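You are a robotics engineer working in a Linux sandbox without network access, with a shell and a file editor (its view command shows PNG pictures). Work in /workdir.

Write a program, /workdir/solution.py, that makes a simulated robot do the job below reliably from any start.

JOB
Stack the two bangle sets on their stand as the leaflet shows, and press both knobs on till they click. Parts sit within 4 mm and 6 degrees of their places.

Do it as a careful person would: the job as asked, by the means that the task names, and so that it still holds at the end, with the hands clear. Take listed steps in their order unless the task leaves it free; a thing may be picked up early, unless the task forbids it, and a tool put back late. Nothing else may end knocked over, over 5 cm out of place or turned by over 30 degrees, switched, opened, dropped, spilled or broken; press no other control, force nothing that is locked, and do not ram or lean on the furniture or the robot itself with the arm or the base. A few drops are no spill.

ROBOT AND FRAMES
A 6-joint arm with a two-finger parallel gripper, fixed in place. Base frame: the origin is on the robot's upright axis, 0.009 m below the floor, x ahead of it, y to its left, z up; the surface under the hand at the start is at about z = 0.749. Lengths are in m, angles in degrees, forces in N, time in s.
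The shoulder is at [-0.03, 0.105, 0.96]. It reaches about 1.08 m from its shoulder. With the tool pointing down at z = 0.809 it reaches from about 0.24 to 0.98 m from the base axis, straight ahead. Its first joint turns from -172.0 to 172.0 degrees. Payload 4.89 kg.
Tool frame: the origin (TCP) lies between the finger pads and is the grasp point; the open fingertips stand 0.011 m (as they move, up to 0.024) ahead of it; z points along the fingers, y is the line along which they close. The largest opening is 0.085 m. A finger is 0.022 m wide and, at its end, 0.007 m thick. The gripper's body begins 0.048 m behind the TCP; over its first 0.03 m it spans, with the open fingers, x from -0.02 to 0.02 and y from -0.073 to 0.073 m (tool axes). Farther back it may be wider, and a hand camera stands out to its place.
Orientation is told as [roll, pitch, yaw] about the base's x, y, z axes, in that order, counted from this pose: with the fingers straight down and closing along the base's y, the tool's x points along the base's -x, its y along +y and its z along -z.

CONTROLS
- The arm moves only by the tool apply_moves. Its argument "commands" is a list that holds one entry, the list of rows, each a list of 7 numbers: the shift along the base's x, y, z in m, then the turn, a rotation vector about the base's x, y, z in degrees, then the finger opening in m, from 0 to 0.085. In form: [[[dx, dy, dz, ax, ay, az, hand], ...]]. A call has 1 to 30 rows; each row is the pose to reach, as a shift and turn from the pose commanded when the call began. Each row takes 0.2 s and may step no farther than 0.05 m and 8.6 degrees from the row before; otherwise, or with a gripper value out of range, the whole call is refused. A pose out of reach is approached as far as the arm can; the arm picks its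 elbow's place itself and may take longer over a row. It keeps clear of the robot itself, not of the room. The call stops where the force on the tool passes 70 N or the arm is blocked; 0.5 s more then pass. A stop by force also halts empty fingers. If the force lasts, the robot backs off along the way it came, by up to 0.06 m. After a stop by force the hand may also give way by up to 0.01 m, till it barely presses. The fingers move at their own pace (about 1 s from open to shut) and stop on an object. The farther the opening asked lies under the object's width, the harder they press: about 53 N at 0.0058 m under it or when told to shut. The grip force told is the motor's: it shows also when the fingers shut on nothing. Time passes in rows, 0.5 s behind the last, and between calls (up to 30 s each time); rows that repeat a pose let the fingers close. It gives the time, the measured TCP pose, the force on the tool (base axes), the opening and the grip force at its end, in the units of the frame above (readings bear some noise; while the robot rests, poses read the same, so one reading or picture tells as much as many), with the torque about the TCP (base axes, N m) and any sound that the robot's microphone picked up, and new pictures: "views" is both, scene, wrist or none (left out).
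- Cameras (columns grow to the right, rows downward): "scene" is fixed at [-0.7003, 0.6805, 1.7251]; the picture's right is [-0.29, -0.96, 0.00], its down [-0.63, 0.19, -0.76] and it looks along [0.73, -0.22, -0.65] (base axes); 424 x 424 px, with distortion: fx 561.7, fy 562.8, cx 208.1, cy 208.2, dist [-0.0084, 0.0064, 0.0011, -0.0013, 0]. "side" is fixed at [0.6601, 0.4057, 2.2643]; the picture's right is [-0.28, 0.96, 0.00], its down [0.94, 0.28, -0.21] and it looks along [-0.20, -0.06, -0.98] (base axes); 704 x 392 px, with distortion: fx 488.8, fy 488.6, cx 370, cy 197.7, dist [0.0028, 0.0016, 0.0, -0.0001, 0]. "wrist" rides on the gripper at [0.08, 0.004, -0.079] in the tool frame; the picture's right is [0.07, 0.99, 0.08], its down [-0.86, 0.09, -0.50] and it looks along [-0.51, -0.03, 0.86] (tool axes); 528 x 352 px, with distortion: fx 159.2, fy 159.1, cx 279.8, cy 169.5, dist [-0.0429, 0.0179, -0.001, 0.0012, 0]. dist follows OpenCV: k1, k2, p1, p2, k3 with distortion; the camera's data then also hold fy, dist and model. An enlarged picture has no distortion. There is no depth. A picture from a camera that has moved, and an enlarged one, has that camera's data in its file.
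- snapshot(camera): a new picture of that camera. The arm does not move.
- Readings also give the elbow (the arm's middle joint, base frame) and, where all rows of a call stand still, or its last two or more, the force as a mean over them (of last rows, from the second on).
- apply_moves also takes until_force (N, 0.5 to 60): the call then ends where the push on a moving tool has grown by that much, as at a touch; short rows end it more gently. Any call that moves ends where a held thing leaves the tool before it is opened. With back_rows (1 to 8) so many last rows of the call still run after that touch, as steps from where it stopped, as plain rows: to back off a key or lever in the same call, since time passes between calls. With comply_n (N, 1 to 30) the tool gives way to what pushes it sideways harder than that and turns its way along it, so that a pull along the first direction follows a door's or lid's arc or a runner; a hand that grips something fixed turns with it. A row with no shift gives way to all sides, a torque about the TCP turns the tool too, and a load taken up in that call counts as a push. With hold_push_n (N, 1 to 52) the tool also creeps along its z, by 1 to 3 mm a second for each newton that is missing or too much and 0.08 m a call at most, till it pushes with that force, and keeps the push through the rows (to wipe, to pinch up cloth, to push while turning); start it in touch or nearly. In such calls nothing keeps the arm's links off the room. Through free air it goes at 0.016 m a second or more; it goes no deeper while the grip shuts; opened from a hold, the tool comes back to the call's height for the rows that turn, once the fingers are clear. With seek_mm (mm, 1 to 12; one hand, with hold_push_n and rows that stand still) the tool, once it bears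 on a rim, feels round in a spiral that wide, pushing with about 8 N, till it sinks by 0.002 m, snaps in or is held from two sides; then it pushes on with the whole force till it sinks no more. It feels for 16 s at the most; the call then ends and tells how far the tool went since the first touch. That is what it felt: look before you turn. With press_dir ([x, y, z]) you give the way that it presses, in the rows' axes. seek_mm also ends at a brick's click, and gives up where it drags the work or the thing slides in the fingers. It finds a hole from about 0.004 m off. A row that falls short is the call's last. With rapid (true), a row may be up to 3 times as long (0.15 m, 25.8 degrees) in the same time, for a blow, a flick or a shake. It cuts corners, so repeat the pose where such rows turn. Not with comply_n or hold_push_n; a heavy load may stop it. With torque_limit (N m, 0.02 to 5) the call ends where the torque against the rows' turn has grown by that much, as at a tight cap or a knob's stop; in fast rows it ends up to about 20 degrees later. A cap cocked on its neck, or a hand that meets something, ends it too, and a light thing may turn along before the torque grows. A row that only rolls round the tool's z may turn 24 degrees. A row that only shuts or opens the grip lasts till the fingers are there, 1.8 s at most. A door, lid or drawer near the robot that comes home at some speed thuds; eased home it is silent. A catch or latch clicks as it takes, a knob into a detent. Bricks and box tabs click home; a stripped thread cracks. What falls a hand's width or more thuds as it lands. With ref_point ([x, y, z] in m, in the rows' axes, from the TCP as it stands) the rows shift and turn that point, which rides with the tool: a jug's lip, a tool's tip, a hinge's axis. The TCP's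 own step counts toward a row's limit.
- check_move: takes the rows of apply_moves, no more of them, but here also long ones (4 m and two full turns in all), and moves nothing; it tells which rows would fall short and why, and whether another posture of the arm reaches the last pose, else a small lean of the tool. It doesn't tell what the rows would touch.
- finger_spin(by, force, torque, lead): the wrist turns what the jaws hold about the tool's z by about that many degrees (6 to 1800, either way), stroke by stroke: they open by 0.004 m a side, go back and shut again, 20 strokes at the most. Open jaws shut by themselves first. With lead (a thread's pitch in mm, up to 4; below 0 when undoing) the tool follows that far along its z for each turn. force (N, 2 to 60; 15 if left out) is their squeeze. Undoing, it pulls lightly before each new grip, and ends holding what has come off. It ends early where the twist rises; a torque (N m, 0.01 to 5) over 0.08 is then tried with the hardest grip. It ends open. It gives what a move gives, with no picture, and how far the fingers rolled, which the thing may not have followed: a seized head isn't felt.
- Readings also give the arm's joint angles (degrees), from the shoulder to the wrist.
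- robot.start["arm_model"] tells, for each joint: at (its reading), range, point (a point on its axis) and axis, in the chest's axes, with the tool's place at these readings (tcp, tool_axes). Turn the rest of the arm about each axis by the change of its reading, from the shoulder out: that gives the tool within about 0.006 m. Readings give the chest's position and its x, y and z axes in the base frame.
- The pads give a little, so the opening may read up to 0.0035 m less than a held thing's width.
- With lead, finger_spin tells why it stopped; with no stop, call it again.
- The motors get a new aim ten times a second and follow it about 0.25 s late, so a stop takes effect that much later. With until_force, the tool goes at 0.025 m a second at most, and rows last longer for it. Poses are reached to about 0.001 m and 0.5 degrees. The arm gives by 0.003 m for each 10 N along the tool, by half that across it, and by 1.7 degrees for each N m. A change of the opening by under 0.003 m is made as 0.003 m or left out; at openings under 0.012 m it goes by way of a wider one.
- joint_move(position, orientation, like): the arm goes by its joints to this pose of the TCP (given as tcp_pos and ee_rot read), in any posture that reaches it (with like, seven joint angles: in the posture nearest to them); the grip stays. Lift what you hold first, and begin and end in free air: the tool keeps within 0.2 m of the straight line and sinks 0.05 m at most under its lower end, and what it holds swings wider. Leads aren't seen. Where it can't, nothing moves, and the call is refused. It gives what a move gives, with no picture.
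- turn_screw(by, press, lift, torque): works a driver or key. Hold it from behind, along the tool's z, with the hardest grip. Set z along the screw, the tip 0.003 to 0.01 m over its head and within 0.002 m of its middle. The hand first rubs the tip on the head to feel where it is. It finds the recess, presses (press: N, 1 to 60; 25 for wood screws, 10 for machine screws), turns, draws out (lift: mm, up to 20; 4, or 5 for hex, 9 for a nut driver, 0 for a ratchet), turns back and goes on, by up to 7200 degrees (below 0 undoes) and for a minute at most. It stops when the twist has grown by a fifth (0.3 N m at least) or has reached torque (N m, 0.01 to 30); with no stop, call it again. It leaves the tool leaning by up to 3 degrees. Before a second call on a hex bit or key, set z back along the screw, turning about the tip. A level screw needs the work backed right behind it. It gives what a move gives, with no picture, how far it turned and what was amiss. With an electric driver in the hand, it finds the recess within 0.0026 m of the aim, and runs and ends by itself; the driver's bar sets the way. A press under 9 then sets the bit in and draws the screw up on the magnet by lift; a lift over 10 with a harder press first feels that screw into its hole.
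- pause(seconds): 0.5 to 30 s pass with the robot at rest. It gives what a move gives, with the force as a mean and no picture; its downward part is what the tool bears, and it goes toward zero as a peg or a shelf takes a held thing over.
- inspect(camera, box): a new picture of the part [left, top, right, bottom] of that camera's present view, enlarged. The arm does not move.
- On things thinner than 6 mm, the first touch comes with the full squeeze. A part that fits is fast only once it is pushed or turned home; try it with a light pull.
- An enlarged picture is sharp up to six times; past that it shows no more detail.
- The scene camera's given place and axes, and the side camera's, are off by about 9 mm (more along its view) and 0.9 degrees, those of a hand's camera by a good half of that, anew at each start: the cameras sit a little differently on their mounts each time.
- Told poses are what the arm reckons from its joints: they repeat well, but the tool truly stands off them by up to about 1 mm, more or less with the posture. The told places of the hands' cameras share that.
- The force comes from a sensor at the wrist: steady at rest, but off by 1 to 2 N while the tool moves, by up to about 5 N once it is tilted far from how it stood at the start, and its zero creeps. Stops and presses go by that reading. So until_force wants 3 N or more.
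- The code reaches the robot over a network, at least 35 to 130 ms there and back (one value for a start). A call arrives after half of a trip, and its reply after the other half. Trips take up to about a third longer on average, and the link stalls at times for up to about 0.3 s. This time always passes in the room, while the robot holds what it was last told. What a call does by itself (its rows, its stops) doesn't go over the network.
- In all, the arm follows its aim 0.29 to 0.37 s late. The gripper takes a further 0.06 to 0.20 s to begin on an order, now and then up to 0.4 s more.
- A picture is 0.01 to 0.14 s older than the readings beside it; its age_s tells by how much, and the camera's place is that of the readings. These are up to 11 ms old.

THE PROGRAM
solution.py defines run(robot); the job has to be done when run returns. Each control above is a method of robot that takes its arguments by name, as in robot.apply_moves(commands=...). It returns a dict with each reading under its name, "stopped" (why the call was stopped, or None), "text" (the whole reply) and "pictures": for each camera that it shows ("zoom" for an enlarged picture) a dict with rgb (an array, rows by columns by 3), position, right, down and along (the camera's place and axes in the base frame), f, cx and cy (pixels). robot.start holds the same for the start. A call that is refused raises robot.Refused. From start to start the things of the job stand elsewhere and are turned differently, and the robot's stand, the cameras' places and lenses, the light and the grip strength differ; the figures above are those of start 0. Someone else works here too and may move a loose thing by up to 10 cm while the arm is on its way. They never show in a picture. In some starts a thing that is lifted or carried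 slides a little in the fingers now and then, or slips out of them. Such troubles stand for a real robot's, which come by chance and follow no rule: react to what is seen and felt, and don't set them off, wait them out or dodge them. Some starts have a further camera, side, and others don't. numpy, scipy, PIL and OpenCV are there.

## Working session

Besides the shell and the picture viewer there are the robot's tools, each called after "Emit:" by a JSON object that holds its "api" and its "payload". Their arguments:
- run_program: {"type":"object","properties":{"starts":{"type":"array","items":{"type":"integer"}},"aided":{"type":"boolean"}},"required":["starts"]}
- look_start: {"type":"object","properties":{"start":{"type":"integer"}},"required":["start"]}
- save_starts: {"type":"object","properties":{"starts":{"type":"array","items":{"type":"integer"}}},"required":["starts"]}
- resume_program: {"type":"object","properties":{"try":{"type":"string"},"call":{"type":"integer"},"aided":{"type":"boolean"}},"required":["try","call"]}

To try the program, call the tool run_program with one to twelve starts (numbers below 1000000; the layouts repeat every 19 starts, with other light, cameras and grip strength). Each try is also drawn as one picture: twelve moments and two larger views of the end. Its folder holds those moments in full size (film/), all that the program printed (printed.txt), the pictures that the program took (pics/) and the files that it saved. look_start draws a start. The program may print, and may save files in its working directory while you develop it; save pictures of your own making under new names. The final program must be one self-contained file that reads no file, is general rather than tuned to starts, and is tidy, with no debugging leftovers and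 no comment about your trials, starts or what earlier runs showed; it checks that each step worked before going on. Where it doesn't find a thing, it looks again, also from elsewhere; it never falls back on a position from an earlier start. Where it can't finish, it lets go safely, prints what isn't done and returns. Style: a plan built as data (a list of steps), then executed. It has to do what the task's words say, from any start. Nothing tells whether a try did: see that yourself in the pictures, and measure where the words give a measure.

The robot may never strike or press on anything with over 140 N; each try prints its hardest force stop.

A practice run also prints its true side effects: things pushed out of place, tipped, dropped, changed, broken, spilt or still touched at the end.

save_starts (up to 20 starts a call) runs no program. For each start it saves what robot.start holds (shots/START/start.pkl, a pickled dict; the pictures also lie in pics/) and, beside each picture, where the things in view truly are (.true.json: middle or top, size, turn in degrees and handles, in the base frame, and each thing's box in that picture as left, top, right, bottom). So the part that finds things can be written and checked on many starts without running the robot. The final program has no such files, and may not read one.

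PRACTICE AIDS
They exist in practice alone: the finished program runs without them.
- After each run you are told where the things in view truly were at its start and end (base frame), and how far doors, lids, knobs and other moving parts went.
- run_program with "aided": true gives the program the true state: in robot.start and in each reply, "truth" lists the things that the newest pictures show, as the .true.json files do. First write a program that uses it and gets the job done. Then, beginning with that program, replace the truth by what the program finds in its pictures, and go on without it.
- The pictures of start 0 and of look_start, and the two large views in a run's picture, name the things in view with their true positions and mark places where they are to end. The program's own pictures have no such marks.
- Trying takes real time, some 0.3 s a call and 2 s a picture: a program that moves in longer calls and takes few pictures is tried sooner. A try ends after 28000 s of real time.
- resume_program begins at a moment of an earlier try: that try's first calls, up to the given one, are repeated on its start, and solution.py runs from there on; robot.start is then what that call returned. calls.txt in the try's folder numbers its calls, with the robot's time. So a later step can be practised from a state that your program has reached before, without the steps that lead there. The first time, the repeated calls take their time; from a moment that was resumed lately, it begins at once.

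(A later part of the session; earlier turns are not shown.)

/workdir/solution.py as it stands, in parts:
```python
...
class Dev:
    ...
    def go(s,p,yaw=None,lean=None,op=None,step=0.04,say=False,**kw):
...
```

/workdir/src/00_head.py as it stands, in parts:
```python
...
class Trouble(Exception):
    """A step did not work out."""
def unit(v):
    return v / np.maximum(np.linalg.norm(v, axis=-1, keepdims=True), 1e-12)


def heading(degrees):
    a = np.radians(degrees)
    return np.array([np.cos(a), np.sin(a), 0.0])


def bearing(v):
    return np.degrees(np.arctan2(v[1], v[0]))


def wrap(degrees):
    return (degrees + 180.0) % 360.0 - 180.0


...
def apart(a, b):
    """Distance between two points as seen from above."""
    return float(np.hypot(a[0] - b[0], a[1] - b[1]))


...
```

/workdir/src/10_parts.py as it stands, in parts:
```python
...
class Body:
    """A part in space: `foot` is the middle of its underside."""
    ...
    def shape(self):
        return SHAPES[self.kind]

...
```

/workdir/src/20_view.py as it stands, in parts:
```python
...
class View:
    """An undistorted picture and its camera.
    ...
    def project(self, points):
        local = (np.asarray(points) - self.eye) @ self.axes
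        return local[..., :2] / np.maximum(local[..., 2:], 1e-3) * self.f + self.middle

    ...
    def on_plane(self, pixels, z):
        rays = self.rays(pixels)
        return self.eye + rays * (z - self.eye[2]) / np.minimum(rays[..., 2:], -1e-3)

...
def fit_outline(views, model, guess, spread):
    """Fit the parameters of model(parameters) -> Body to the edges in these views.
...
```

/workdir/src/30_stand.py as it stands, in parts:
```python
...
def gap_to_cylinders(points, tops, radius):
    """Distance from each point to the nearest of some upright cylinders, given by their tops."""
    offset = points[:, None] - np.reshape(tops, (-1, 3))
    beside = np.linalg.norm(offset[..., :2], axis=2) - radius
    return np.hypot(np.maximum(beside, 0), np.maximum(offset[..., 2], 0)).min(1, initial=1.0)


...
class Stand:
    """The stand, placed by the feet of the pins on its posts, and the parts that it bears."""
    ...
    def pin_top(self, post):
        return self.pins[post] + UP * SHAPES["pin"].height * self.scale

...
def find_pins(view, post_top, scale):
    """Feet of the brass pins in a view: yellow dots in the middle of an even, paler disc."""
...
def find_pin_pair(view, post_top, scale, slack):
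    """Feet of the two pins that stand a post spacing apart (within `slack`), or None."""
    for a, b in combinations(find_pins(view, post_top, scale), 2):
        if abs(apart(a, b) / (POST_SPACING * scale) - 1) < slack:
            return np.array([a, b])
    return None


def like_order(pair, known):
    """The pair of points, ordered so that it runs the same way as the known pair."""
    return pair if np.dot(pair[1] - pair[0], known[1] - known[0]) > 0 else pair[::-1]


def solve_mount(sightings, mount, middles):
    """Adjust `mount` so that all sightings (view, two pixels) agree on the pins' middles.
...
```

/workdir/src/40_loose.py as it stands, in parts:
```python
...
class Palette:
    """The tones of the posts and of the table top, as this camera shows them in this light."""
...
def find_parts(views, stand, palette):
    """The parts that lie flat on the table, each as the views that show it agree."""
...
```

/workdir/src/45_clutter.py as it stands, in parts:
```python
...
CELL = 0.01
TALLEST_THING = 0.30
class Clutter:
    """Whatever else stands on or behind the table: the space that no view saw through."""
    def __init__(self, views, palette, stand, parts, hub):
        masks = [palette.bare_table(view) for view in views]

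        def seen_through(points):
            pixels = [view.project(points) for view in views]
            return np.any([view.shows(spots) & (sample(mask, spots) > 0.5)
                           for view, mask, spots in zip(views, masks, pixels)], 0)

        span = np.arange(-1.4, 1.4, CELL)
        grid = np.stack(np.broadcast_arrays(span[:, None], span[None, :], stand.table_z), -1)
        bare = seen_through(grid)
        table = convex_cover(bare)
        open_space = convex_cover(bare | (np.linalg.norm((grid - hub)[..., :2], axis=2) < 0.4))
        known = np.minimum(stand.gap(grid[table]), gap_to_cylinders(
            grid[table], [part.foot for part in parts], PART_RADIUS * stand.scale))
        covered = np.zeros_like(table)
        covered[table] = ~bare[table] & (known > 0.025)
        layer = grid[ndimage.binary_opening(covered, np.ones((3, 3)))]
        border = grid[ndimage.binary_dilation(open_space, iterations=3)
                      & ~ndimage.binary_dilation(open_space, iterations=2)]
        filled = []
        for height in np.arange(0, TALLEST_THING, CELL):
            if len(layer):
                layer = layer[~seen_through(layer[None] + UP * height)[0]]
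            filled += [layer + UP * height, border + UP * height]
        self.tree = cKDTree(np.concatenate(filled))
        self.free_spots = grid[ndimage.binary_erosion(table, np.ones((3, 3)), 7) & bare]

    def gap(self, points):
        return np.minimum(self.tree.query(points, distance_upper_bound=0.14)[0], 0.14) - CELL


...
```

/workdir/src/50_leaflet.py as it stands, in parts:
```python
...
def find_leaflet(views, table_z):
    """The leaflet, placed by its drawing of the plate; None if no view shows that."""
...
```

View /tmp/m.png

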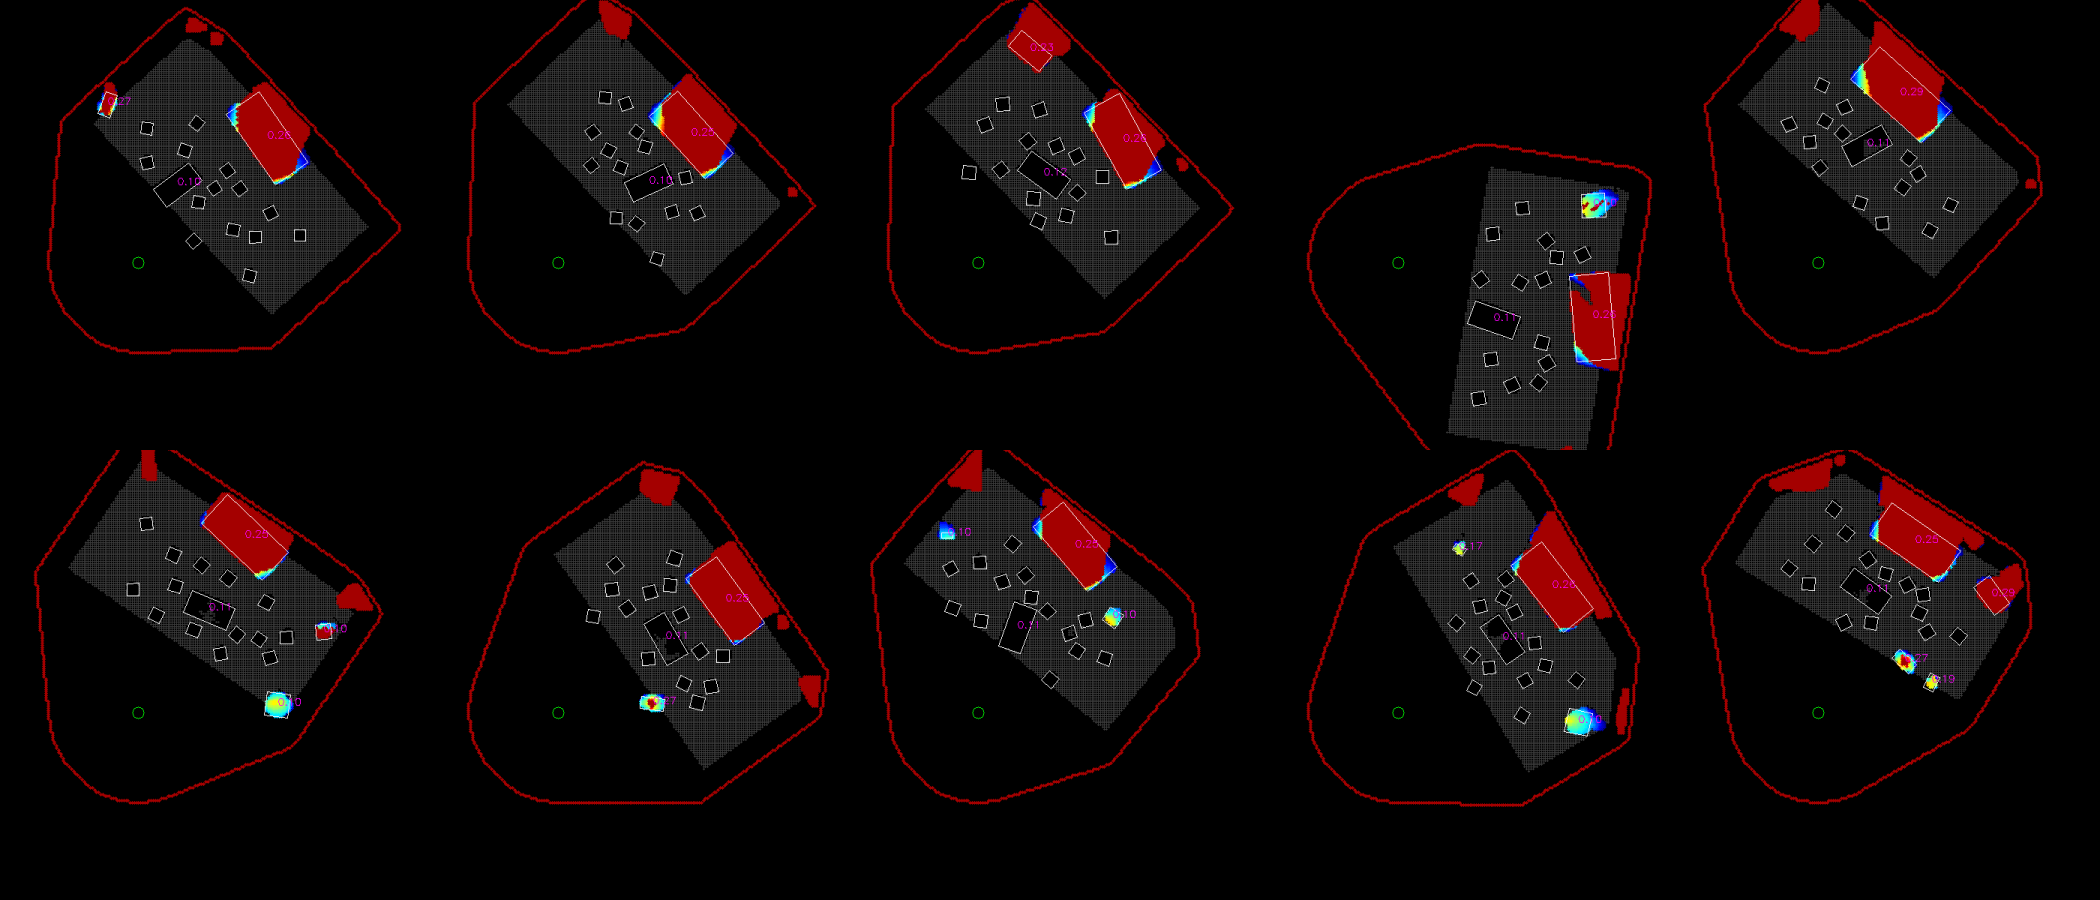

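```bash
cd /workdir && python3 - <<'E'
s=open('src/45_clutter.py').read()
a=s.index("        layer = grid[ndimage.binary_opening"); b=s.index("        self.free_spots")
s=s[:a]+'''        covered = ndimage.binary_dilation(ndimage.binary_opening(covered, np.ones((3, 3))), iterations=2)
        border = (ndimage.binary_dilation(open_space, iterations=3)
                  & ~ndimage.binary_dilation(open_space, iterations=2))
        space = grid[covered | border][:, None] + np.outer(np.arange(0, TALLEST_THING, CELL), UP)
        self.tree = cKDTree(space[~seen_through(space)])
'''+s[b:]
open('src/45_clutter.py','w').write(s)
E
cat > src/60_arm.py <<'E'
# ---------------------------------------------------------------- the arm and its camera

WIDE_OPEN = 0.085
PALM = 0.048                # the gripper's body begins this far behind the TCP
MOST_STRETCH = 0.985        # share of the arm's full length that is used
MOST_ROLL = 163


def finger_reach(opening):
    """How far the fingertips stand ahead of the TCP; they swing forward as they close."""
    return np.sqrt(0.0575 ** 2 - (opening / 2 - 0.0055) ** 2) - 0.033


@dataclass(frozen=True, eq=False)
class Pose:
    """A pose of the tool: `yaw` turns it about the vertical, `lean` about its closing line."""
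    position: np.ndarray
    yaw: float
    lean: float = 0.0

    @cached_property
    def axes(self):
        return Rotation.from_euler("yz", [self.lean, self.yaw], degrees=True).as_matrix() * [-1, 1, -1]

    def shifted(self, shift):
        return Pose(self.position + shift, self.yaw, self.lean)

    def at_height(self, z):
        return Pose(at_height(self.position, z), self.yaw, self.lean)

    def towards(self, other, share):
        return Pose(*(a + (b - a) * share for a, b in (
            (self.position, other.position), (self.yaw, other.yaw), (self.lean, other.lean))))


def tool_axes(reading):
    return Rotation.from_euler("xyz", reading["ee_rot"], degrees=True).as_matrix() * [-1, 1, -1]


Posture = namedtuple("Posture", "stretch roll joints")


class Linkage:
    """The arm's geometry, in the elbow-up posture in which it works."""

    def __init__(self, start):
        model = start["arm_model"]
        points, across = np.array(model["point"]), np.array(model["axis"][1])
        self.hub = points[0] + start["chest position"]
        self.aside = (points - points[0]) @ across
        flat = (points - np.outer(self.aside, across))[[1, 3, 4, 5]]
        self.upper, self.fore, self.wrist = np.linalg.norm(np.diff(flat, axis=0), axis=1)
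        self.hand = np.linalg.norm(model["tcp"] - points[5])

    def azimuth(self, point):
        return bearing(point - self.hub)

    def polar(self, azimuth, radius, z):
        return at_height(self.hub + heading(azimuth) * radius, z)

    def posture(self, pose):
        """How far the arm is stretched, the hand's roll, and the joints from shoulder to wrist."""
        _, closing, pointing = pose.axes.T
        outer = pose.position - pointing * self.hand
        swing = self.azimuth(outer) - np.degrees(np.arcsin(min(self.aside[5] / apart(outer, self.hub), 1)))
        across = heading(swing + 90)
        inner = outer + unit(np.cross(across, pointing)) * self.wrist
        shoulder = self.hub + across * self.aside[5]
        length, line = np.linalg.norm(inner - shoulder), unit(inner - shoulder)
        ahead = (length ** 2 + self.upper ** 2 - self.fore ** 2) / (2 * length)
        elbow = shoulder + line * ahead + np.cross(line, across) * np.sqrt(max(self.upper ** 2 - ahead ** 2, 0))
        inset = across * (self.aside[3] - self.aside[5])
        roll = np.degrees(np.arctan2(np.cross(across, closing) @ pointing, across @ closing))
        unwound = swing - pose.yaw
        return Posture(length / (self.upper + self.fore), unwound + wrap(roll - unwound),
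                       [shoulder, elbow, elbow + inset, inner + inset, inner, outer])

    def reaches(self, pose):
        posture = self.posture(pose)
        return (0.2 < posture.stretch < MOST_STRETCH and abs(posture.roll) < MOST_ROLL
                and apart(posture.joints[-1], self.hub) > 0.22)

    def drawn_in(self, pose):
        """The pose, brought as much nearer as the arm's length demands."""
        while self.posture(pose).stretch > MOST_STRETCH:
            pose = pose.shifted(heading(self.azimuth(pose.position)) * -0.005)
        return pose

    def balls(self, pose, opening, eye):
        """Middles and radii of balls that cover the fingers, the hand, its camera and the arm."""
        tip, half = finger_reach(opening), opening / 2
        finger = [(x, half + out, tip - back, radius) for x in (-0.007, 0.007) for out, back, radius
                  in ((0.003, 0.004, 0.005), (0.006, 0.018, 0.007), (0.012, 0.038, 0.012))]
        finger.append((0, max(half + 0.008, 0.038), -0.063, 0.023))
        hand = np.r_[finger, np.multiply(finger, [1, -1, 1, 1]), [(*eye, 0.038), (*eye * [0.6, 1, 1.3], 0.03)],
                     [(0, 0, -back, 0.043) for back in (0.09, 0.125, 0.16, 0.2)]]
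        joints = self.posture(pose).joints
        links = np.concatenate([np.linspace(a, b, 2 + int(np.linalg.norm(b - a) / 0.04))
                                for a, b in zip(joints, joints[1:])])
        return (np.r_[pose.position + hand[:, :3] @ pose.axes.T, links],
                np.r_[hand[:, 3], np.full(len(links), 0.06)])


class Arm:
    """Moves the hand and keeps the latest readings."""

    def __init__(self, robot):
        self.robot = robot
        self.linkage = Linkage(robot.start)
        self.reading = robot.start
        self.opening = WIDE_OPEN
        self.heard = ""

    @property
    def pose(self):
        joints, (_, lean, yaw) = self.reading["joint angles"], self.reading["ee_rot"]
        unwound = joints[0] - joints[6]
        return Pose(np.array(self.reading["tcp_pos"]), unwound + wrap(yaw - unwound), lean)

    def apply(self, rows, **options):
        self.reading = self.robot.apply_moves(commands=[np.array(rows, float).tolist()], **options)
        self.heard += str(self.reading.get("heard") or "")
        if "out of reach" in self.reading["text"]:
            raise Trouble("a pose was out of reach")
        return self.reading["stopped"]

    def follow(self, path, stride=0.04, **options):
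        """Goes along the poses and comes to rest; returns why it stopped early, if it did."""
        here, poses = self.pose, []
        for goal in path:
            turn = np.hypot(goal.yaw - here.yaw, goal.lean - here.lean)
            count = int(np.ceil(max(np.linalg.norm(goal.position - here.position) / stride, turn / 7.8)))
            poses += [here.towards(goal, (k + 1) / count) for k in range(count)]
            here = goal
        poses += [here, here]
        origin, axes = self.pose.position, tool_axes(self.reading)
        for first in range(0, len(poses), 30):
            batch = poses[first:first + 30]
            stopped = self.apply([[*pose.position - origin,
                                   *Rotation.from_matrix(pose.axes @ axes.T).as_rotvec(degrees=True),
                                   self.opening] for pose in batch], **options)
            if stopped:
                return stopped
            origin, axes = batch[-1].position, batch[-1].axes
        return None

    def move(self, *path):
        stopped = self.follow(path)
        if stopped:
            raise Trouble(stopped)

    def settle(self, pose):
        """Goes to the pose and takes out what is left of the error."""
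        for _ in range(3):
            self.move(pose)
            if np.linalg.norm(self.pose.position - pose.position) < 0.0003:
                break

    def feel(self, pose, force, stride=0.005):
        """Goes to the pose, but no farther than to a touch; returns how far it stayed over it."""
        stopped = self.follow([pose], stride, until_force=force)
        if stopped and "as much as was asked" not in stopped:
            raise Trouble(stopped)
        return self.pose.position[2] - pose.position[2]

    def grip(self, opening):
        self.opening = min(opening, WIDE_OPEN)
        self.apply([[0, 0, 0, 0, 0, 0, self.opening]] * 2)
        return self.reading["opening"]


class Camera:
    """The hand camera.  All its pictures are enlargements, which have no distortion."""

    def __init__(self, arm):
        self.arm = arm
        self.lens = (arm.robot.start["pictures"].get("wrist")
                     or arm.robot.snapshot(camera="wrist")["pictures"]["wrist"])
        self.mount = np.zeros(6)
        axes = tool_axes(arm.reading)
        on_tool = {key: np.array(self.lens[key]) @ axes for key in ("right", "down", "along")}
        on_tool["position"] = (self.lens["position"] - arm.pose.position) @ axes
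        self.on_tool = View({**self.lens, **on_tool}, self.mount)

    def aimed_at(self, point, yaw, lean, distance):
        """The tool pose from which the camera sees this point well clear of the fingers."""
        pose = Pose(point, yaw, lean)
        return pose.shifted(-pose.axes @ (self.on_tool.eye + distance * unit(np.array([-0.2, 0, 1]))))

    def enlarge(self, across, down, half_height):
        """A view of the patch round a direction; all three are slopes off the camera's axis."""
        lens, size = self.lens, np.array(self.lens["rgb"].shape[1::-1])
        matrix = np.array([[lens["f"], 0, lens["cx"]], [0, lens.get("fy", lens["f"]), lens["cy"]], [0, 0, 1]])
        middle = cv2.projectPoints(np.array([[across, down, 1.0]]), np.zeros(3), np.zeros(3), matrix,
                                   np.array(lens.get("dist", np.zeros(5)), float))[0].ravel()
        half = size / size[1] * min(half_height * lens["f"], size[1] / 2)
        middle = np.clip(middle, half, size - half)
        box = np.r_[middle - half, middle + half].round().astype(int).tolist()
        return View(self.arm.robot.inspect(camera="wrist", box=box)["pictures"]["zoom"], self.mount)

    def look(self, point, radius):
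        on_tool = (point - self.arm.pose.position) @ tool_axes(self.arm.reading)
        x, y, depth = (on_tool - self.on_tool.eye) @ self.on_tool.axes
        return self.enlarge(x / depth, y / depth, radius / depth)

    def look_wide(self):
        """A view of all that shows above the fingertips."""
        tips = np.array([[0.011, side * WIDE_OPEN / 2, 0.012] for side in (-1, 1)])
        tips = (tips - self.on_tool.eye) @ self.on_tool.axes
        top, bottom = max(-1.05, -self.lens["cy"] / self.lens["f"]), np.min(tips[:, 1] / tips[:, 2])
        return self.enlarge(0.0, (top + bottom) / 2, (bottom - top) / 2)


E
cat > src/70_job.py <<'E'
# ---------------------------------------------------------------- knowing the table, and moving over it

OVERHEAD = 0.375            # height over the table at which the hand clears everything
ENOUGH_ROOM = 0.02

# Rows of survey views: (radius, lean, azimuths from where the scene camera looks).
SURVEYS = [
    [(0.45, 5, (-45, -15, 15, 45)), (0.60, -2, (54, 18, -18, -54)), (0.72, -12, (-50, -25, 0, 25, 50))],
    [(0.70, -8, (65, 38, 12, -12, -38, -65)), (0.55, 0, (-70, -35, 0, 35, 70)), (0.40, 8, (60, 30, 0, -30, -60))],
]
# Views of the pins that calibrate the camera: (turn, lean, distance).
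CALIBRATION_VIEWS = [(0, 0, 0.36), (0, 0, 0.2), (0, -15, 0.22), (0, 20, 0.2), (70, 0, 0.24), (140, 0, 0.2)]


class Workplace:
    """What is known about the table, and how the hand gets about over it."""

    def __init__(self, robot):
        self.arm = Arm(robot)
        self.linkage = self.arm.linkage
        self.camera = Camera(self.arm)
        scene = View(robot.start["pictures"].get("scene") or robot.snapshot(camera="scene")["pictures"]["scene"],
                     np.zeros(6))
        self.work_azimuth = self.linkage.azimuth(scene.on_plane(scene.middle, ROUGH_TABLE_Z))
        self.stand = self.palette = self.clutter = None
        self.views, self.parts, self.surveys_done = [], [], 0

    @property
    def table_z(self):
        return self.stand.table_z if self.stand else ROUGH_TABLE_Z

    def room(self, pose, opening=WIDE_OPEN, part=None, post=None, load=False):
        """The least gap between the robot and anything but this part and this post."""
        if not self.clutter:
            return ENOUGH_ROOM
        middles, radii = self.linkage.balls(pose, opening, self.camera.on_tool.eye)
        if load:
            rim = pose.position + 0.026 * pose.axes[:, 2] + [heading(turn) * 0.024 for turn in range(0, 360, 45)]
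            middles, radii = np.r_[middles, rim], np.r_[radii, np.full(len(rim), 0.012)]
        tops = [other.foot + UP * other.height for other in self.parts if other is not part]
        gaps = np.min([self.clutter.gap(middles), self.stand.gap(middles, post),
                       gap_to_cylinders(middles, tops, PART_RADIUS * self.stand.scale),
                       np.where(radii > 0.02, middles[:, 2] - self.table_z, 1.0)], 0)
        return float(np.min(gaps - radii))

    def crossing(self, start, goal, z):
        """Poses along an arc round the robot, at one height."""
        ends = np.array([[self.linkage.azimuth(pose.position), apart(pose.position, self.linkage.hub),
                          pose.yaw, pose.lean] for pose in (start, goal)])
        swing, outward, turn, lean = ends[1] - ends[0]
        length = np.hypot(np.radians(swing) * ends[:, 1].max(), outward)
        count = int(max(length / 0.039, np.hypot(turn, lean) / 7.7)) + 2
        return [self.linkage.drawn_in(Pose(self.linkage.polar(azimuth, radius, z), yaw, lean))
                for azimuth, radius, yaw, lean in np.linspace(*ends, count)]

    def travel(self, goal):
        """Up, across at the lowest height that clears everything, and down."""
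        start, load = self.arm.pose, self.arm.opening == 0
        lowest = max(start.position[2], goal.position[2])
        for z in [*np.arange(lowest, self.table_z + OVERHEAD, 0.02), max(lowest, self.table_z + OVERHEAD)]:
            path = self.crossing(start, goal, z)
            gaps = [self.room(pose, load=load) for pose in path]
            if min(gaps) >= min(ENOUGH_ROOM, gaps[0] - 0.002, gaps[-1] - 0.002):
                break
        self.arm.move(*path, goal)

    def yaws_at(self, point, step):
        """The turns of the hand that its wrist may allow over this point."""
        swing = self.linkage.azimuth(point) - np.degrees(np.arcsin(
            min(self.linkage.aside[5] / apart(point, self.linkage.hub), 1)))
        return swing + np.arange(-180, 181, step)

    def choose(self, options, **what):
        """The best of these options, each a list of poses: roomy, upright and near to hand."""
        best, least = None, np.inf
        yaw = self.arm.pose.yaw
        for effort, poses in sorted(((abs(poses[0].yaw - yaw) / 180 + abs(poses[0].lean) / 10
                                      + 3 * (poses[0].lean != 0), poses) for poses in options),
                                    key=lambda option: option[0]):
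            if effort < least and all(map(self.linkage.reaches, poses)):
                room = min(self.room(pose, **what) for pose in poses)
                cost = effort + 10 * (1 - min(room / ENOUGH_ROOM, 1)) ** 2
                if cost < least and room > -0.02:
                    best, least = poses, cost
        if best is None:
            raise Trouble("no pose with room for the arm")
        return best

    def view_from_above(self, point, radius):
        """Goes to where the camera sees this much round the point, and takes the picture."""
        outward = self.linkage.azimuth(point)
        poses = [self.camera.aimed_at(point, outward + turn, lean, distance) for distance in (0.34, 0.44)
                 for turn in (0, -45, 45, -90, 90) for lean in (0, -12, -24, 12)]
        usable = (pose for pose in poses if self.linkage.reaches(pose) and self.room(pose) >= ENOUGH_ROOM)
        self.travel(next(usable, self.linkage.drawn_in(poses[1].at_height(self.table_z + OVERHEAD))))
        return self.camera.look(point, radius)

    def survey(self):
        """Takes pictures of the whole table from overhead, each time from other places."""
        self.views = []
        for radius, lean, turns in SURVEYS[self.surveys_done % len(SURVEYS)]:
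            for azimuth in np.clip(self.work_azimuth + np.array(turns), -112, 112):
                self.travel(Pose(self.linkage.polar(azimuth, radius, self.table_z + OVERHEAD), azimuth, lean))
                self.views.append(self.camera.look_wide())
        self.surveys_done += 1

    def map_table(self):
        self.palette = Palette(self.views, self.stand)
        self.parts = find_parts(self.views, self.stand, self.palette)
        self.clutter = Clutter(self.views, self.palette, self.stand, self.parts, self.linkage.hub)

    def find_stand(self):
        self.stand = self.clutter = None
        self.survey()
        pairs = [find_pin_pair(view, ROUGH_TABLE_Z + POST_TOP, 1.0, 0.2) for view in self.views]
        pairs = [pair for pair in pairs if pair is not None]
        if not pairs:
            raise Trouble("the stand was not seen")
        best = max(pairs, key=lambda pair: sum(apart(pair.mean(0), other.mean(0)) < 0.03 for other in pairs))
        self.stand = Stand(best, 1.0)
        self.map_table()
        self.calibrate()
        self.map_table()

    def calibrate(self):
        """Measures the camera's mount, the stand and the table's height from views of the pins."""
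        stand, mount, views = self.stand, self.camera.mount, []
        outward = self.linkage.azimuth(stand.middle)
        side = stand.yaw + 90 + 180 * round((outward - stand.yaw - 90) / 180)
        for turn, lean, distance in CALIBRATION_VIEWS:
            poses = [self.camera.aimed_at(stand.middle, side + sign * turn * np.sign(outward - 15 - side),
                                          lean, distance + more)
                     for more in (0.01, 0.05, 0.1, 0.16) for sign in (1, -1)]
            usable = [pose for pose in poses if self.linkage.reaches(pose) and self.room(pose) >= ENOUGH_ROOM]
            if usable:
                self.travel(usable[0])
                views.append(self.camera.look(stand.middle, 0.09))
        middles, scale = stand.pins + UP * 0.005, stand.scale
        for _ in range(2):
            pairs = [(view, find_pin_pair(view, middles[0, 2] - 0.005 * scale, scale, 0.25)) for view in views]
            sightings = [(view, view.project(like_order(pair, middles) + UP * 0.005 * scale))
                         for view, pair in pairs if pair is not None]
            if len(sightings) < 4:
                raise Trouble("the stand's pins were not seen often enough")
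            middles, errors = solve_mount(sightings, mount, middles)
            scale = apart(*middles) / POST_SPACING
        if errors.max() > 0.0015:
            mount[:] = 0
            raise Trouble("the views of the stand disagree")
        self.stand = Stand(middles - UP * 0.005 * scale, scale)

    def read_leaflet(self):
        """The bangles' colours from the bottom up, once two views of the leaflet agree on them."""
        leaflet, readings = find_leaflet(self.views, self.table_z), []
        if leaflet is None:
            self.survey()
            raise Trouble("the leaflet was not seen")
        middle = leaflet.points([560, 370])
        for lean, distance, turn in product((-32, -24, -42), (0.37, 0.44), (0, 14, -14)):
            pose = self.camera.aimed_at(middle, leaflet.yaw + 90 + turn, lean, distance)
            if self.linkage.reaches(pose) and self.room(pose) >= ENOUGH_ROOM:
                self.travel(pose)
                view = self.camera.look(middle, 0.17)
                seen = find_leaflet([view], self.table_z)
                layers = seen.layers(view) if seen else [None]
                if all(layers) and layers in readings:
                    return layers
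                readings.append(layers)
        self.survey()
        raise Trouble("the leaflet could not be read")


# ---------------------------------------------------------------- handling the parts

HEAD_WIDTH = 0.025          # of a knob, where it is held
Hold = namedtuple("Hold", "kind forward depth tilt")    # where a part's foot is along the tool's x and z


class Assembler:
    """Takes parts from the table and puts them on the stand."""

    def __init__(self, workplace):
        self.place = workplace
        self.arm, self.camera = workplace.arm, workplace.camera
        self.hold = None

    @property
    def stand(self):
        return self.place.stand

    def width(self, kind):
        return (HEAD_WIDTH if kind == "knob" else 2 * PART_RADIUS) * self.stand.scale

    def held_part(self, hold, pose):
        axis = Pose(pose.position, pose.yaw, pose.lean + hold.tilt).axes[:, 2] * -1
        return Body(hold.kind, pose.position + pose.axes @ [hold.forward, 0, hold.depth], self.stand.scale, axis)

    def carrying_to(self, foot, yaw):
        """The pose that brings the held part, level, to this place."""
        pose = Pose(foot, yaw, -self.hold.tilt)
        return pose.shifted(foot - self.held_part(self.hold, pose).foot)

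    def grasp_pose(self, part, yaw, lean):
        """The pose in which the fingertips close on a bangle's wall or a knob's head."""
        slant = np.radians(lean)
        height, lowest = (0.026, 0.013) if part.kind == "knob" else (part.shape.height / 2, 0.003)
        pose = Pose(part.foot + part.axis * height * part.scale, yaw, lean)
        aside = np.sign(lean) * min(abs(lean) / 25, 1) * (0.0 if part.kind == "knob" else 0.006)
        overlap = (pose.position[2] - part.foot[2] - lowest - (0.011 - abs(aside)) * abs(np.sin(slant))) / np.cos(slant)
        return pose.shifted(pose.axes @ [aside, 0, overlap - finger_reach(self.width(part.kind))])

    def look_again(self, part):
        """Updates a part from a new picture; None if it is not where it was."""
        place = self.place
        view = self.camera.look(part.foot, 0.055)
        seen = [other for other in find_parts([view], self.stand, place.palette)
                if apart(other.foot, part.foot) < 0.03]
        place.parts = [other for other in place.parts if other is not part] + seen
        return seen[0] if seen and seen[0].kind == part.kind else None

    def search(self, point):
        """Updates the parts that lie round this point."""
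        place = self.place
        view = place.view_from_above(at_height(point, place.table_z), 0.17)
        seen = find_parts([view], self.stand, place.palette)
        place.parts = seen + [part for part in place.parts
                              if all(apart(part.foot, other.foot) > 0.03 for other in seen)]

    def pick(self, kind):
        place, arm = self.place, self.arm
        if not any(part.kind == kind for part in place.parts):
            place.survey()
            place.map_table()
        parts = [part for part in place.parts if part.kind == kind]
        if not parts:
            raise Trouble(f"no loose {kind} part was seen")
        part = min(parts, key=lambda other: apart(other.foot, self.stand.middle))
        opening, spot = min(self.width(kind) + 0.02, WIDE_OPEN), part.foot
        grasps = [self.grasp_pose(part, yaw, lean) for lean in (0, 12, -12, 20, 27, 34, 42)
                  for yaw in place.yaws_at(spot, 10)]
        grasp, _ = place.choose([[pose, pose.shifted(UP * 0.06)] for pose in grasps], opening=opening, part=part)
        arm.opening = WIDE_OPEN
        place.travel(place.linkage.drawn_in(grasp.at_height(place.table_z + 0.17)))
        part = self.look_again(part)
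        if part:
            arm.move(self.grasp_pose(part, grasp.yaw, grasp.lean).shifted(UP * 0.05))
            part = self.look_again(part)
        if not part:
            self.search(spot)
            raise Trouble(f"the {kind} part was no longer in its place")
        grasp = self.grasp_pose(part, grasp.yaw, grasp.lean)
        arm.opening = opening
        arm.settle(grasp.shifted(UP * 0.03))
        if arm.feel(grasp, 5) > 0.002 or abs(arm.grip(0) - self.width(kind)) > 0.004:
            arm.grip(opening)
            raise Trouble(f"the {kind} part was not gripped")
        forward, _, depth = (part.foot - arm.pose.position) @ arm.pose.axes
        self.hold = Hold(kind, forward, depth, -grasp.lean)
        place.parts.remove(part)

    def measure_hold(self, view):
        """Updates how the part lies in the fingers."""
        pose, hold, half = self.arm.pose, self.hold, self.width(self.hold.kind) / 2

        def behind_fingers(eye, points):
            local = (points + np.linspace(0, 0.6, 13)[:, None, None] * (eye - points) - pose.position) @ pose.axes
            x, y, z = np.abs(local[..., 0]), np.abs(local[..., 1]), local[..., 2]
            return np.any((x < 0.013) & (y > half - 0.001) & (z < finger_reach(2 * half) + 0.002), 0)

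        def model(x):
            part = self.held_part(Hold(hold.kind, *x), pose)
            part.hidden = behind_fingers
            return part

        fits = [fit_outline([view], model, hold[1:], spread) for spread in ([0.002, 0.002, 3], [0.008, 0.008, 20])]
        x, matched = max(fits, key=lambda fit: fit[1])
        trace("hold", hold=hold, x=x, matched=matched, view=view, body=model(x))
        if matched < 0.5:
            raise Trouble("the part was not seen in the fingers")
        self.hold = Hold(hold.kind, *x)

    def line_up(self, post, seat):
        """Brings the held part over the post, by a picture that shows both it and the pin."""
        place, arm, stand = self.place, self.arm, self.stand
        above = stand.pin_top(post) + UP * 0.012
        lowest = stand.pin_top(post)[2] - PALM + 0.003

        def poses(yaw):
            over, down = self.carrying_to(above, yaw), self.carrying_to(seat.foot, yaw)
            return [over.shifted(heading(yaw) * 0.05), over, down.at_height(max(down.position[2], lowest))]

        sight, _, _ = place.choose([poses(yaw) for yaw in place.yaws_at(above, 10)],
                                   opening=self.width(seat.kind) + 0.012, post=post)
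        place.travel(sight)
        view = self.camera.look((above + self.held_part(self.hold, sight).foot) / 2, 0.062)
        pins = [pin for pin in find_pins(view, stand.middle[2], stand.scale) if apart(pin, above) < 0.006]
        trace("pin", d=[p - stand.pins[post] for p in pins])
        if not pins:
            raise Trouble("the stand is no longer in its place")
        stand.pins[post] = pins[0]
        self.measure_hold(view)
        over = self.carrying_to(stand.pin_top(post) + UP * 0.012, sight.yaw)
        arm.move(over)
        arm.settle(over.shifted(UP * -0.008))

    def let_go(self):
        self.arm.grip(self.width(self.hold.kind) + 0.012)
        self.hold = None
        self.arm.move(self.arm.pose.at_height(max(self.place.table_z + 0.18, self.arm.pose.position[2])))

    def thread(self, post, seat):
        """Lowers the held bangle down its post, as far as the hand goes, and lets go."""
        arm, top = self.arm, self.stand.pin_top(post)
        down = self.carrying_to(at_height(top, seat.foot[2] + 0.001), arm.pose.yaw)
        down = down.at_height(max(down.position[2], top[2] - PALM + 0.003))
        over = arm.pose
        short = arm.feel(down, 6)
        trace("thread", short=short)
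        if short > 0.003:
            arm.move(over)
            raise Trouble("the bangle did not go down its post")
        self.let_go()

    def press(self, post, seat):
        """Sets the held knob on its pin and presses, harder each time, till it clicks."""
        arm = self.arm
        over, home = arm.pose, self.carrying_to(self.stand.pins[post], arm.pose.yaw)
        arm.heard = ""
        for force in (5, 10, 15, 15, 15):
            short = arm.feel(home.shifted(UP * -0.012), force, 0.002) - 0.012
            trace("press", force=force, short=short, f=arm.reading["wrist_force"], heard=arm.heard)
            if "snap" in arm.heard or short > 0.005:
                break
        if "snap" not in arm.heard:
            arm.move(over)
            raise Trouble("the knob did not click")
        self.let_go()

    def add(self, kind, post):
        stack = self.stand.stacks[post]
        if self.hold and self.arm.reading["opening"] < self.width(self.hold.kind) - 0.006:
            self.hold = None
            self.arm.grip(WIDE_OPEN)
            self.search(self.arm.pose.position)
        if not self.hold:
            self.pick(kind)
        seat = self.stand.seat(kind, post, len(stack))
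        self.line_up(post, seat)
        (self.press if kind == "knob" else self.thread)(post, seat)
        stack.append(kind)


def run(robot):
    place = Workplace(robot)
    hands = Assembler(place)
    place.find_stand()
    trace("stand", place=place)
    layers = place.read_leaflet()
    print(layers)
    for kind in layers + ["knob"]:
        for post in (0, 1):
            for attempt in range(3):
                try:
                    hands.add(kind, post)
                    break
                except Trouble as trouble:
                    print(kind, post, trouble)
            else:
                return
E
cat > dev/wrap.py <<'E'


# ==== DEV ====
import pickle, traceback
np.set_printoptions(precision=4, suppress=True, linewidth=170)
_LOG = []; _LINES = []
def trace(tag, **kw):
    if 'place' in kw:
        p = kw.pop('place'); kw.update(pins=p.stand.pins.copy(), scale=p.stand.scale, z=p.table_z, mount=p.camera.mount.copy(), parts=''.join(sorted(q.kind[:2] for q in p.parts)))
    v = kw.pop('view', None); b = kw.pop('body', None)
    if b is not None: kw['_body'] = (b.kind, b.foot.copy(), b.scale, b.axis.copy())
    kw = {k: (np.array(x[1:]) if isinstance(x, Hold) else x) for k, x in kw.items()}
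    _LOG.append(dict(call='trace', tag=tag, **kw))
    _LINES.append('[%d] %s ' % (_N[0], tag) + ' '.join('%s=%s' % (k, round(float(x), 4) if isinstance(x, float) else str(x).replace('\n', '')) for k, x in kw.items() if k[0] != '_'))
_N = [0]
class _Spy:
    def __init__(s, r): s._r = r; s.start = r.start; s.Refused = r.Refused
    def __getattr__(s, name):
        def f(**kw):
            r = getattr(s._r, name)(**kw); _N[0] += 1
            pics = {k: {**p, 'rgb': cv2.imencode('.png', p['rgb'])[1]} for k, p in r.get('pictures', {}).items()}
            _LOG.append(dict(call=name, n=_N[0], args=kw, reply={**r, 'pictures': pics}))
            if (r.get('stopped') and 'as was asked' not in r['stopped']) or r.get('heard') or 'out of reach' in r.get('text', ''):
                _LINES.append('[%d] !! t=%s %s heard=%s op=%s p=%s %s' % (_N[0], r.get('t'), r.get('stopped'), r.get('heard'), r.get('opening'), r.get('tcp_pos'), [x for k, x in r.items() if 'reach' in k]))
            return r
        return f
_run = run
def run(robot):
    _LOG.append(dict(call='start', reply=robot.start))
    try: _run(_Spy(robot))
    except Exception: traceback.print_exc(limit=-4); _LINES.append(traceback.format_exc())
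    pickle.dump(_LOG, open('log.pkl', 'wb')); open('trace.txt', 'w').write('\n'.join(_LINES) + '\n')
E
cat > build.sh <<'E'
#!/bin/bash
cd /workdir
if [ "$1" = final ]; then cat src/*.py | grep -v '^ *trace(' > solution.py; else cat src/*.py $1 dev/wrap.py > solution.py; fi
python3 -c "import ast;ast.parse(open('solution.py').read())"; wc -l solution.py
E
chmod +x build.sh; ./build.sh; df -h /workdir | tail -1
```

```text
1263 solution.py
/dev/vda        252G  1.8G   80G   3% /
```

Emit:
{"api": "run_program", "payload": {"starts": [0,2,11], "aided": true}}

```text
start 0: the program ran to its end; ended at 429 s after 268 calls; force stops 0; side effects: none; picture: runs/008_start0/film.png
truly, at the start (base frame, m): bangle stand middle [0.246, 0.369, 0.801], turned 37.0 degrees; gold bangle middle [0.542, 0.351, 0.756], turned 38.0 degrees; gold bangle middle [0.483, 0.437, 0.756], turned -144.0 degrees; green bangle middle [0.345, 0.286, 0.755], turned 171.0 degrees; green bangle middle [0.101, 0.474, 0.755], turned -167.0 degrees; red bangle middle [0.616, 0.121, 0.755], turned -89.0 degrees; red bangle middle [0.1, 0.639, 0.755], turned -9.0 degrees; green bangle middle [0.281, 0.533, 0.755], turned 161.0 degrees; green bangle middle [0.588, -0.064, 0.755], turned 167.0 degrees; gold bangle middle [0.322, 0.101, 0.756], turned 44.0 degrees; gold bangle middle [0.511, 0.156, 0.756], turned 169.0 degrees; stand knob middle [0.423, 0.352, 0.765], turned -146.0 degrees; stand knob middle [0.828, 0.129, 0.765], turned -180.0 degrees; purple bangle middle [0.338, 0.661, 0.755], turned 142.0 degrees; leaflet middle [0.673, 0.591, 0.878], turned -55.0 degrees
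truly, at the end (base frame, m): bangle stand middle [0.246, 0.367, 0.801], turned 37.0 degrees; gold bangle middle [0.204, 0.335, 0.831], turned 40.0 degrees; gold bangle middle [0.204, 0.336, 0.779], turned -143.0 degrees; green bangle middle [0.204, 0.335, 0.793], turned 170.0 degrees; green bangle middle [0.204, 0.334, 0.818], turned -171.0 degrees; red bangle middle [0.288, 0.397, 0.805], turned -85.0 degrees; red bangle middle [0.204, 0.333, 0.805], turned -8.0 degrees; green bangle middle [0.287, 0.398, 0.793], turned -171.0 degrees; green bangle middle [0.288, 0.398, 0.818], turned 173.0 degrees; gold bangle middle [0.288, 0.399, 0.779], turned 74.0 degrees; gold bangle middle [0.288, 0.397, 0.831], turned 170.0 degrees; stand knob middle [0.204, 0.335, 0.861], turned -149.0 degrees; stand knob middle [0.288, 0.398, 0.861], turned -176.0 degrees; purple bangle middle [0.338, 0.661, 0.755], turned 142.0 degrees; leaflet middle [0.673, 0.591, 0.878], turned -55.0 degrees
['gold', 'green', 'red', 'green', 'gold']
knob 1 the knob did not click

start 2: the program ran to its end; ended at 418 s after 248 calls; force stops 0; side effects: none; picture: runs/008_start2/film.png
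truly, at the start (base frame, m): bangle stand middle [0.371, 0.417, 0.803], turned -36.0 degrees; gold bangle middle [0.431, 0.554, 0.754], turned -68.0 degrees; gold bangle middle [0.478, 0.223, 0.754], turned 77.0 degrees; green bangle middle [0.528, 0.506, 0.753], turned -151.0 degrees; green bangle middle [0.176, 0.753, 0.753], turned 5.0 degrees; red bangle middle [0.092, 0.655, 0.753], turned 111.0 degrees; red bangle middle [0.321, 0.304, 0.753], turned 177.0 degrees; green bangle middle [0.345, 0.196, 0.753], turned -113.0 degrees; green bangle middle [0.295, 0.577, 0.753], turned 132.0 degrees; gold bangle middle [0.692, 0.118, 0.754], turned -88.0 degrees; gold bangle middle [0.015, 0.428, 0.754], turned 85.0 degrees; stand knob middle [0.166, 0.442, 0.764], turned -50.0 degrees; stand knob middle [0.531, 0.332, 0.764], turned -135.0 degrees
truly, at the end (base frame, m): bangle stand middle [0.371, 0.416, 0.803], turned -36.0 degrees; gold bangle middle [0.324, 0.451, 0.779], turned -69.0 degrees; gold bangle middle [0.418, 0.382, 0.779], turned 77.0 degrees; green bangle middle [0.417, 0.382, 0.794], turned -156.0 degrees; green bangle middle [0.417, 0.383, 0.821], turned 6.0 degrees; red bangle middle [0.417, 0.383, 0.808], turned 107.0 degrees; red bangle middle [0.324, 0.449, 0.808], turned -179.0 degrees; green bangle middle [0.324, 0.45, 0.821], turned -111.0 degrees; green bangle middle [0.325, 0.451, 0.794], turned 172.0 degrees; gold bangle middle [0.417, 0.382, 0.837], turned -84.0 degrees; gold bangle middle [0.325, 0.45, 0.837], turned 82.0 degrees; stand knob middle [0.417, 0.382, 0.869], turned -47.0 degrees; stand knob middle [0.325, 0.45, 0.869], turned -132.0 degrees; blue bangle middle [0.649, 0.408, 0.753], turned 180.0 degrees; leaflet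 middle [0.747, 0.577, 0.877], turned -61.0 degrees; purple bangle middle [0.35, 0.726, 0.753], turned 108.0 degrees
['gold', 'green', 'red', 'green', 'gold']

start 11: the program ran to its end; ended at 429 s after 260 calls; force stops 0; side effects: none; picture: runs/008_start11/film.png
truly, at the start (base frame, m): bangle stand middle [0.386, 0.463, 0.8], turned -140.0 degrees; gold bangle middle [0.402, 0.714, 0.753], turned 38.0 degrees; gold bangle middle [0.647, 0.262, 0.753], turned 14.0 degrees; green bangle middle [0.835, 0.285, 0.751], turned -168.0 degrees; green bangle middle [0.388, 0.312, 0.751], turned 37.0 degrees; red bangle middle [0.357, 0.634, 0.751], turned -139.0 degrees; red bangle middle [0.132, 0.515, 0.751], turned 20.0 degrees; green bangle middle [0.064, 0.693, 0.751], turned 24.0 degrees; green bangle middle [0.611, 0.622, 0.751], turned -84.0 degrees; gold bangle middle [0.24, 0.762, 0.753], turned 31.0 degrees; gold bangle middle [0.56, 0.419, 0.753], turned 134.0 degrees; stand knob middle [0.207, 0.536, 0.762], turned 129.0 degrees; stand knob middle [0.603, 0.33, 0.762], turned 118.0 degrees
truly, at the end (base frame, m): bangle stand middle [0.386, 0.462, 0.8], turned -140.0 degrees; gold bangle middle [0.43, 0.498, 0.777], turned 54.0 degrees; gold bangle middle [0.343, 0.426, 0.832], turned 13.0 degrees; green bangle middle [0.428, 0.497, 0.817], turned -159.0 degrees; green bangle middle [0.343, 0.428, 0.791], turned 41.0 degrees; red bangle middle [0.342, 0.428, 0.804], turned -142.0 degrees; red bangle middle [0.428, 0.498, 0.804], turned 63.0 degrees; green bangle middle [0.343, 0.427, 0.817], turned 31.0 degrees; green bangle middle [0.429, 0.498, 0.791], turned -82.0 degrees; gold bangle middle [0.428, 0.498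, 0.832], turned 34.0 degrees; gold bangle middle [0.343, 0.427, 0.777], turned 136.0 degrees; stand knob middle [0.343, 0.427, 0.863], turned 129.0 degrees; stand knob middle [0.429, 0.498, 0.863], turned 120.0 degrees; blue bangle middle [0.742, 0.47, 0.751], turned 145.0 degrees; purple bangle middle [0.378, 0.813, 0.751], turned 121.0 degrees; leaflet middle [0.641, 0.853, 0.883], turned -39.0 degrees
['gold', 'green', 'red', 'green', 'gold']
```

```bash
cd /workdir; ls runs/008_start0; cut -c1-190 runs/008_start0/trace.txt; grep -h press runs/008_start{2,11}/trace.txt
```

```text
calls.txt
film
film.png
log.pkl
pics
printed.txt
solution.py
trace.txt
[38] stand pins=[[0.2041 0.3376 0.8441] [0.2879 0.4003 0.8441]] scale=0.9513 z=0.749 mount=[-0.0025 -0.0003  0.0035  0.0009 -0.0004  0.0078] parts=blgogogogogrgrgrgrknknpurere
[53] pin d=[array([ 0.0002, -0.0002,  0.    ])]
[53] hold hold=[-0.0008  0.0236  0.    ] x=[-0.0008  0.0237  0.3138] matched=1.0
[58] thread short=0.0003
[69] pin d=[array([-0.0002,  0.0004,  0.    ])]
[69] hold hold=[-0.0001  0.0233  0.    ] x=[0.001  0.0222 0.3132] matched=0.8211
[74] thread short=-0.0002
[87] pin d=[array([-0.0002,  0.0001,  0.    ])]
[87] hold hold=[-0.0002  0.0233  0.    ] x=[-0.0006  0.0238 -0.8684] matched=0.95
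[92] thread short=0.0005
[105] pin d=[array([0.    , 0.0001, 0.    ])]
[105] hold hold=[-0.0004  0.0226  0.    ] x=[-0.0007  0.0234 -0.4096] matched=0.8812
[110] thread short=0.0003
[123] pin d=[array([ 0.0001, -0.    ,  0.    ])]
[123] hold hold=[0.0003 0.0229 0.    ] x=[-0.0013  0.0246 -1.6636] matched=0.85
[128] thread short=-0.0001
[141] pin d=[array([ 0.0001, -0.    ,  0.    ])]
[141] hold hold=[0.0001 0.0235 0.    ] x=[-0.      0.0242 -0.7285] matched=0.89
[146] thread short=-0.0
[158] pin d=[array([0.    , 0.0001, 0.    ])]
[158] hold hold=[0.0001 0.0228 0.    ] x=[-0.0014  0.0241 -1.3466] matched=0.91
[163] thread short=0.0006
[176] pin d=[array([-0.,  0.,  0.])]
[176] hold hold=[0.     0.0237 0.    ] x=[-0.0002  0.0244 -0.7712] matched=0.9406
[181] thread short=0.0
[194] pin d=[array([-0.    , -0.0002,  0.    ])]
[194] hold hold=[0.0003 0.0233 0.    ] x=[-0.0004  0.024  -0.1226] matched=0.9579
[199] thread short=0.0
[212] pin d=[array([ 0.0002, -0.0002,  0.    ])]
[212] hold hold=[0.0005 0.0236 0.    ] x=[ 0.      0.0242 -0.2951] matched=0.9271
[217] thread short=0.0002
[230] pin d=[array([ 0., -0.,  0.])]
[230] hold hold=[0.0006 0.0371 0.    ] x=[-0.0006  0.04    2.277 ] matched=0.79
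[235] press force=5 short=0.0038 f=[-0.1, 0.8, 0.3] heard=
[236] press force=10 short=-0.0008 f=[-0.8, 1.1, 1.4] heard=
[237] !! t=377.3 stopped in row 6: the force on the tool changed by as much as was asked; the commanded pose now lies on the row's line, as far along as the tool got heard=snap op=0.023 p=[0
[237] press force=15 short=-0.0024 f=[-0.3, 1.0, 0.5] heard=snap
[251] pin d=[array([-0.0006, -0.0008,  0.    ])]
[251] hold hold=[0.0006 0.0375 0.    ] x=[-0.0004  0.0389  0.6688] matched=0.9008
[256] press force=5 short=0.0051 f=[-0.7, 0.4, 0.2] heard=
[259] pin d=[array([ 0.0004, -0.0005,  0.    ])]
[259] hold hold=[-0.0004  0.0389  0.6688] x=[0.0001 0.0397 2.8938] matched=0.7768
[264] press force=5 short=0.0044 f=[-0.5, 0.0, 0.0] heard=
[265] press force=10 short=-0.0002 f=[-1.1, 0.5, 4.5] heard=
[266] !! t=426.5 stopped in row 6: the force on the tool changed by as much as was asked; the commanded pose now lies on the row's line, as far along as the tool got heard=snap op=0.0237 p=[
[266] press force=15 short=-0.0019 f=[-0.3, 2.0, 1.1] heard=snap
[229] press force=5 short=0.0007 f=[1.7, -0.1, 1.7] heard=
[230] press force=10 short=-0.0008 f=[2.1, -0.4, -1.4] heard=snap
[246] press force=5 short=-0.0003 f=[0.8, 0.8, -1.9] heard=snap
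[236] press force=5 short=0.0014 f=[0.1, -0.4, 0.7] heard=
[237] press force=10 short=0.0013 f=[0.3, -0.6, 1.8] heard=
[238] press force=15 short=0.0002 f=[-0.6, -1.4, -0.8] heard=snap
[256] press force=5 short=0.0012 f=[-0.5, -0.2, 0.9] heard=
[257] press force=10 short=0.0012 f=[0.2, -0.4, 1.6] heard=
[258] press force=15 short=-0.0001 f=[0.6, 0.0, 1.8] heard=snap
```

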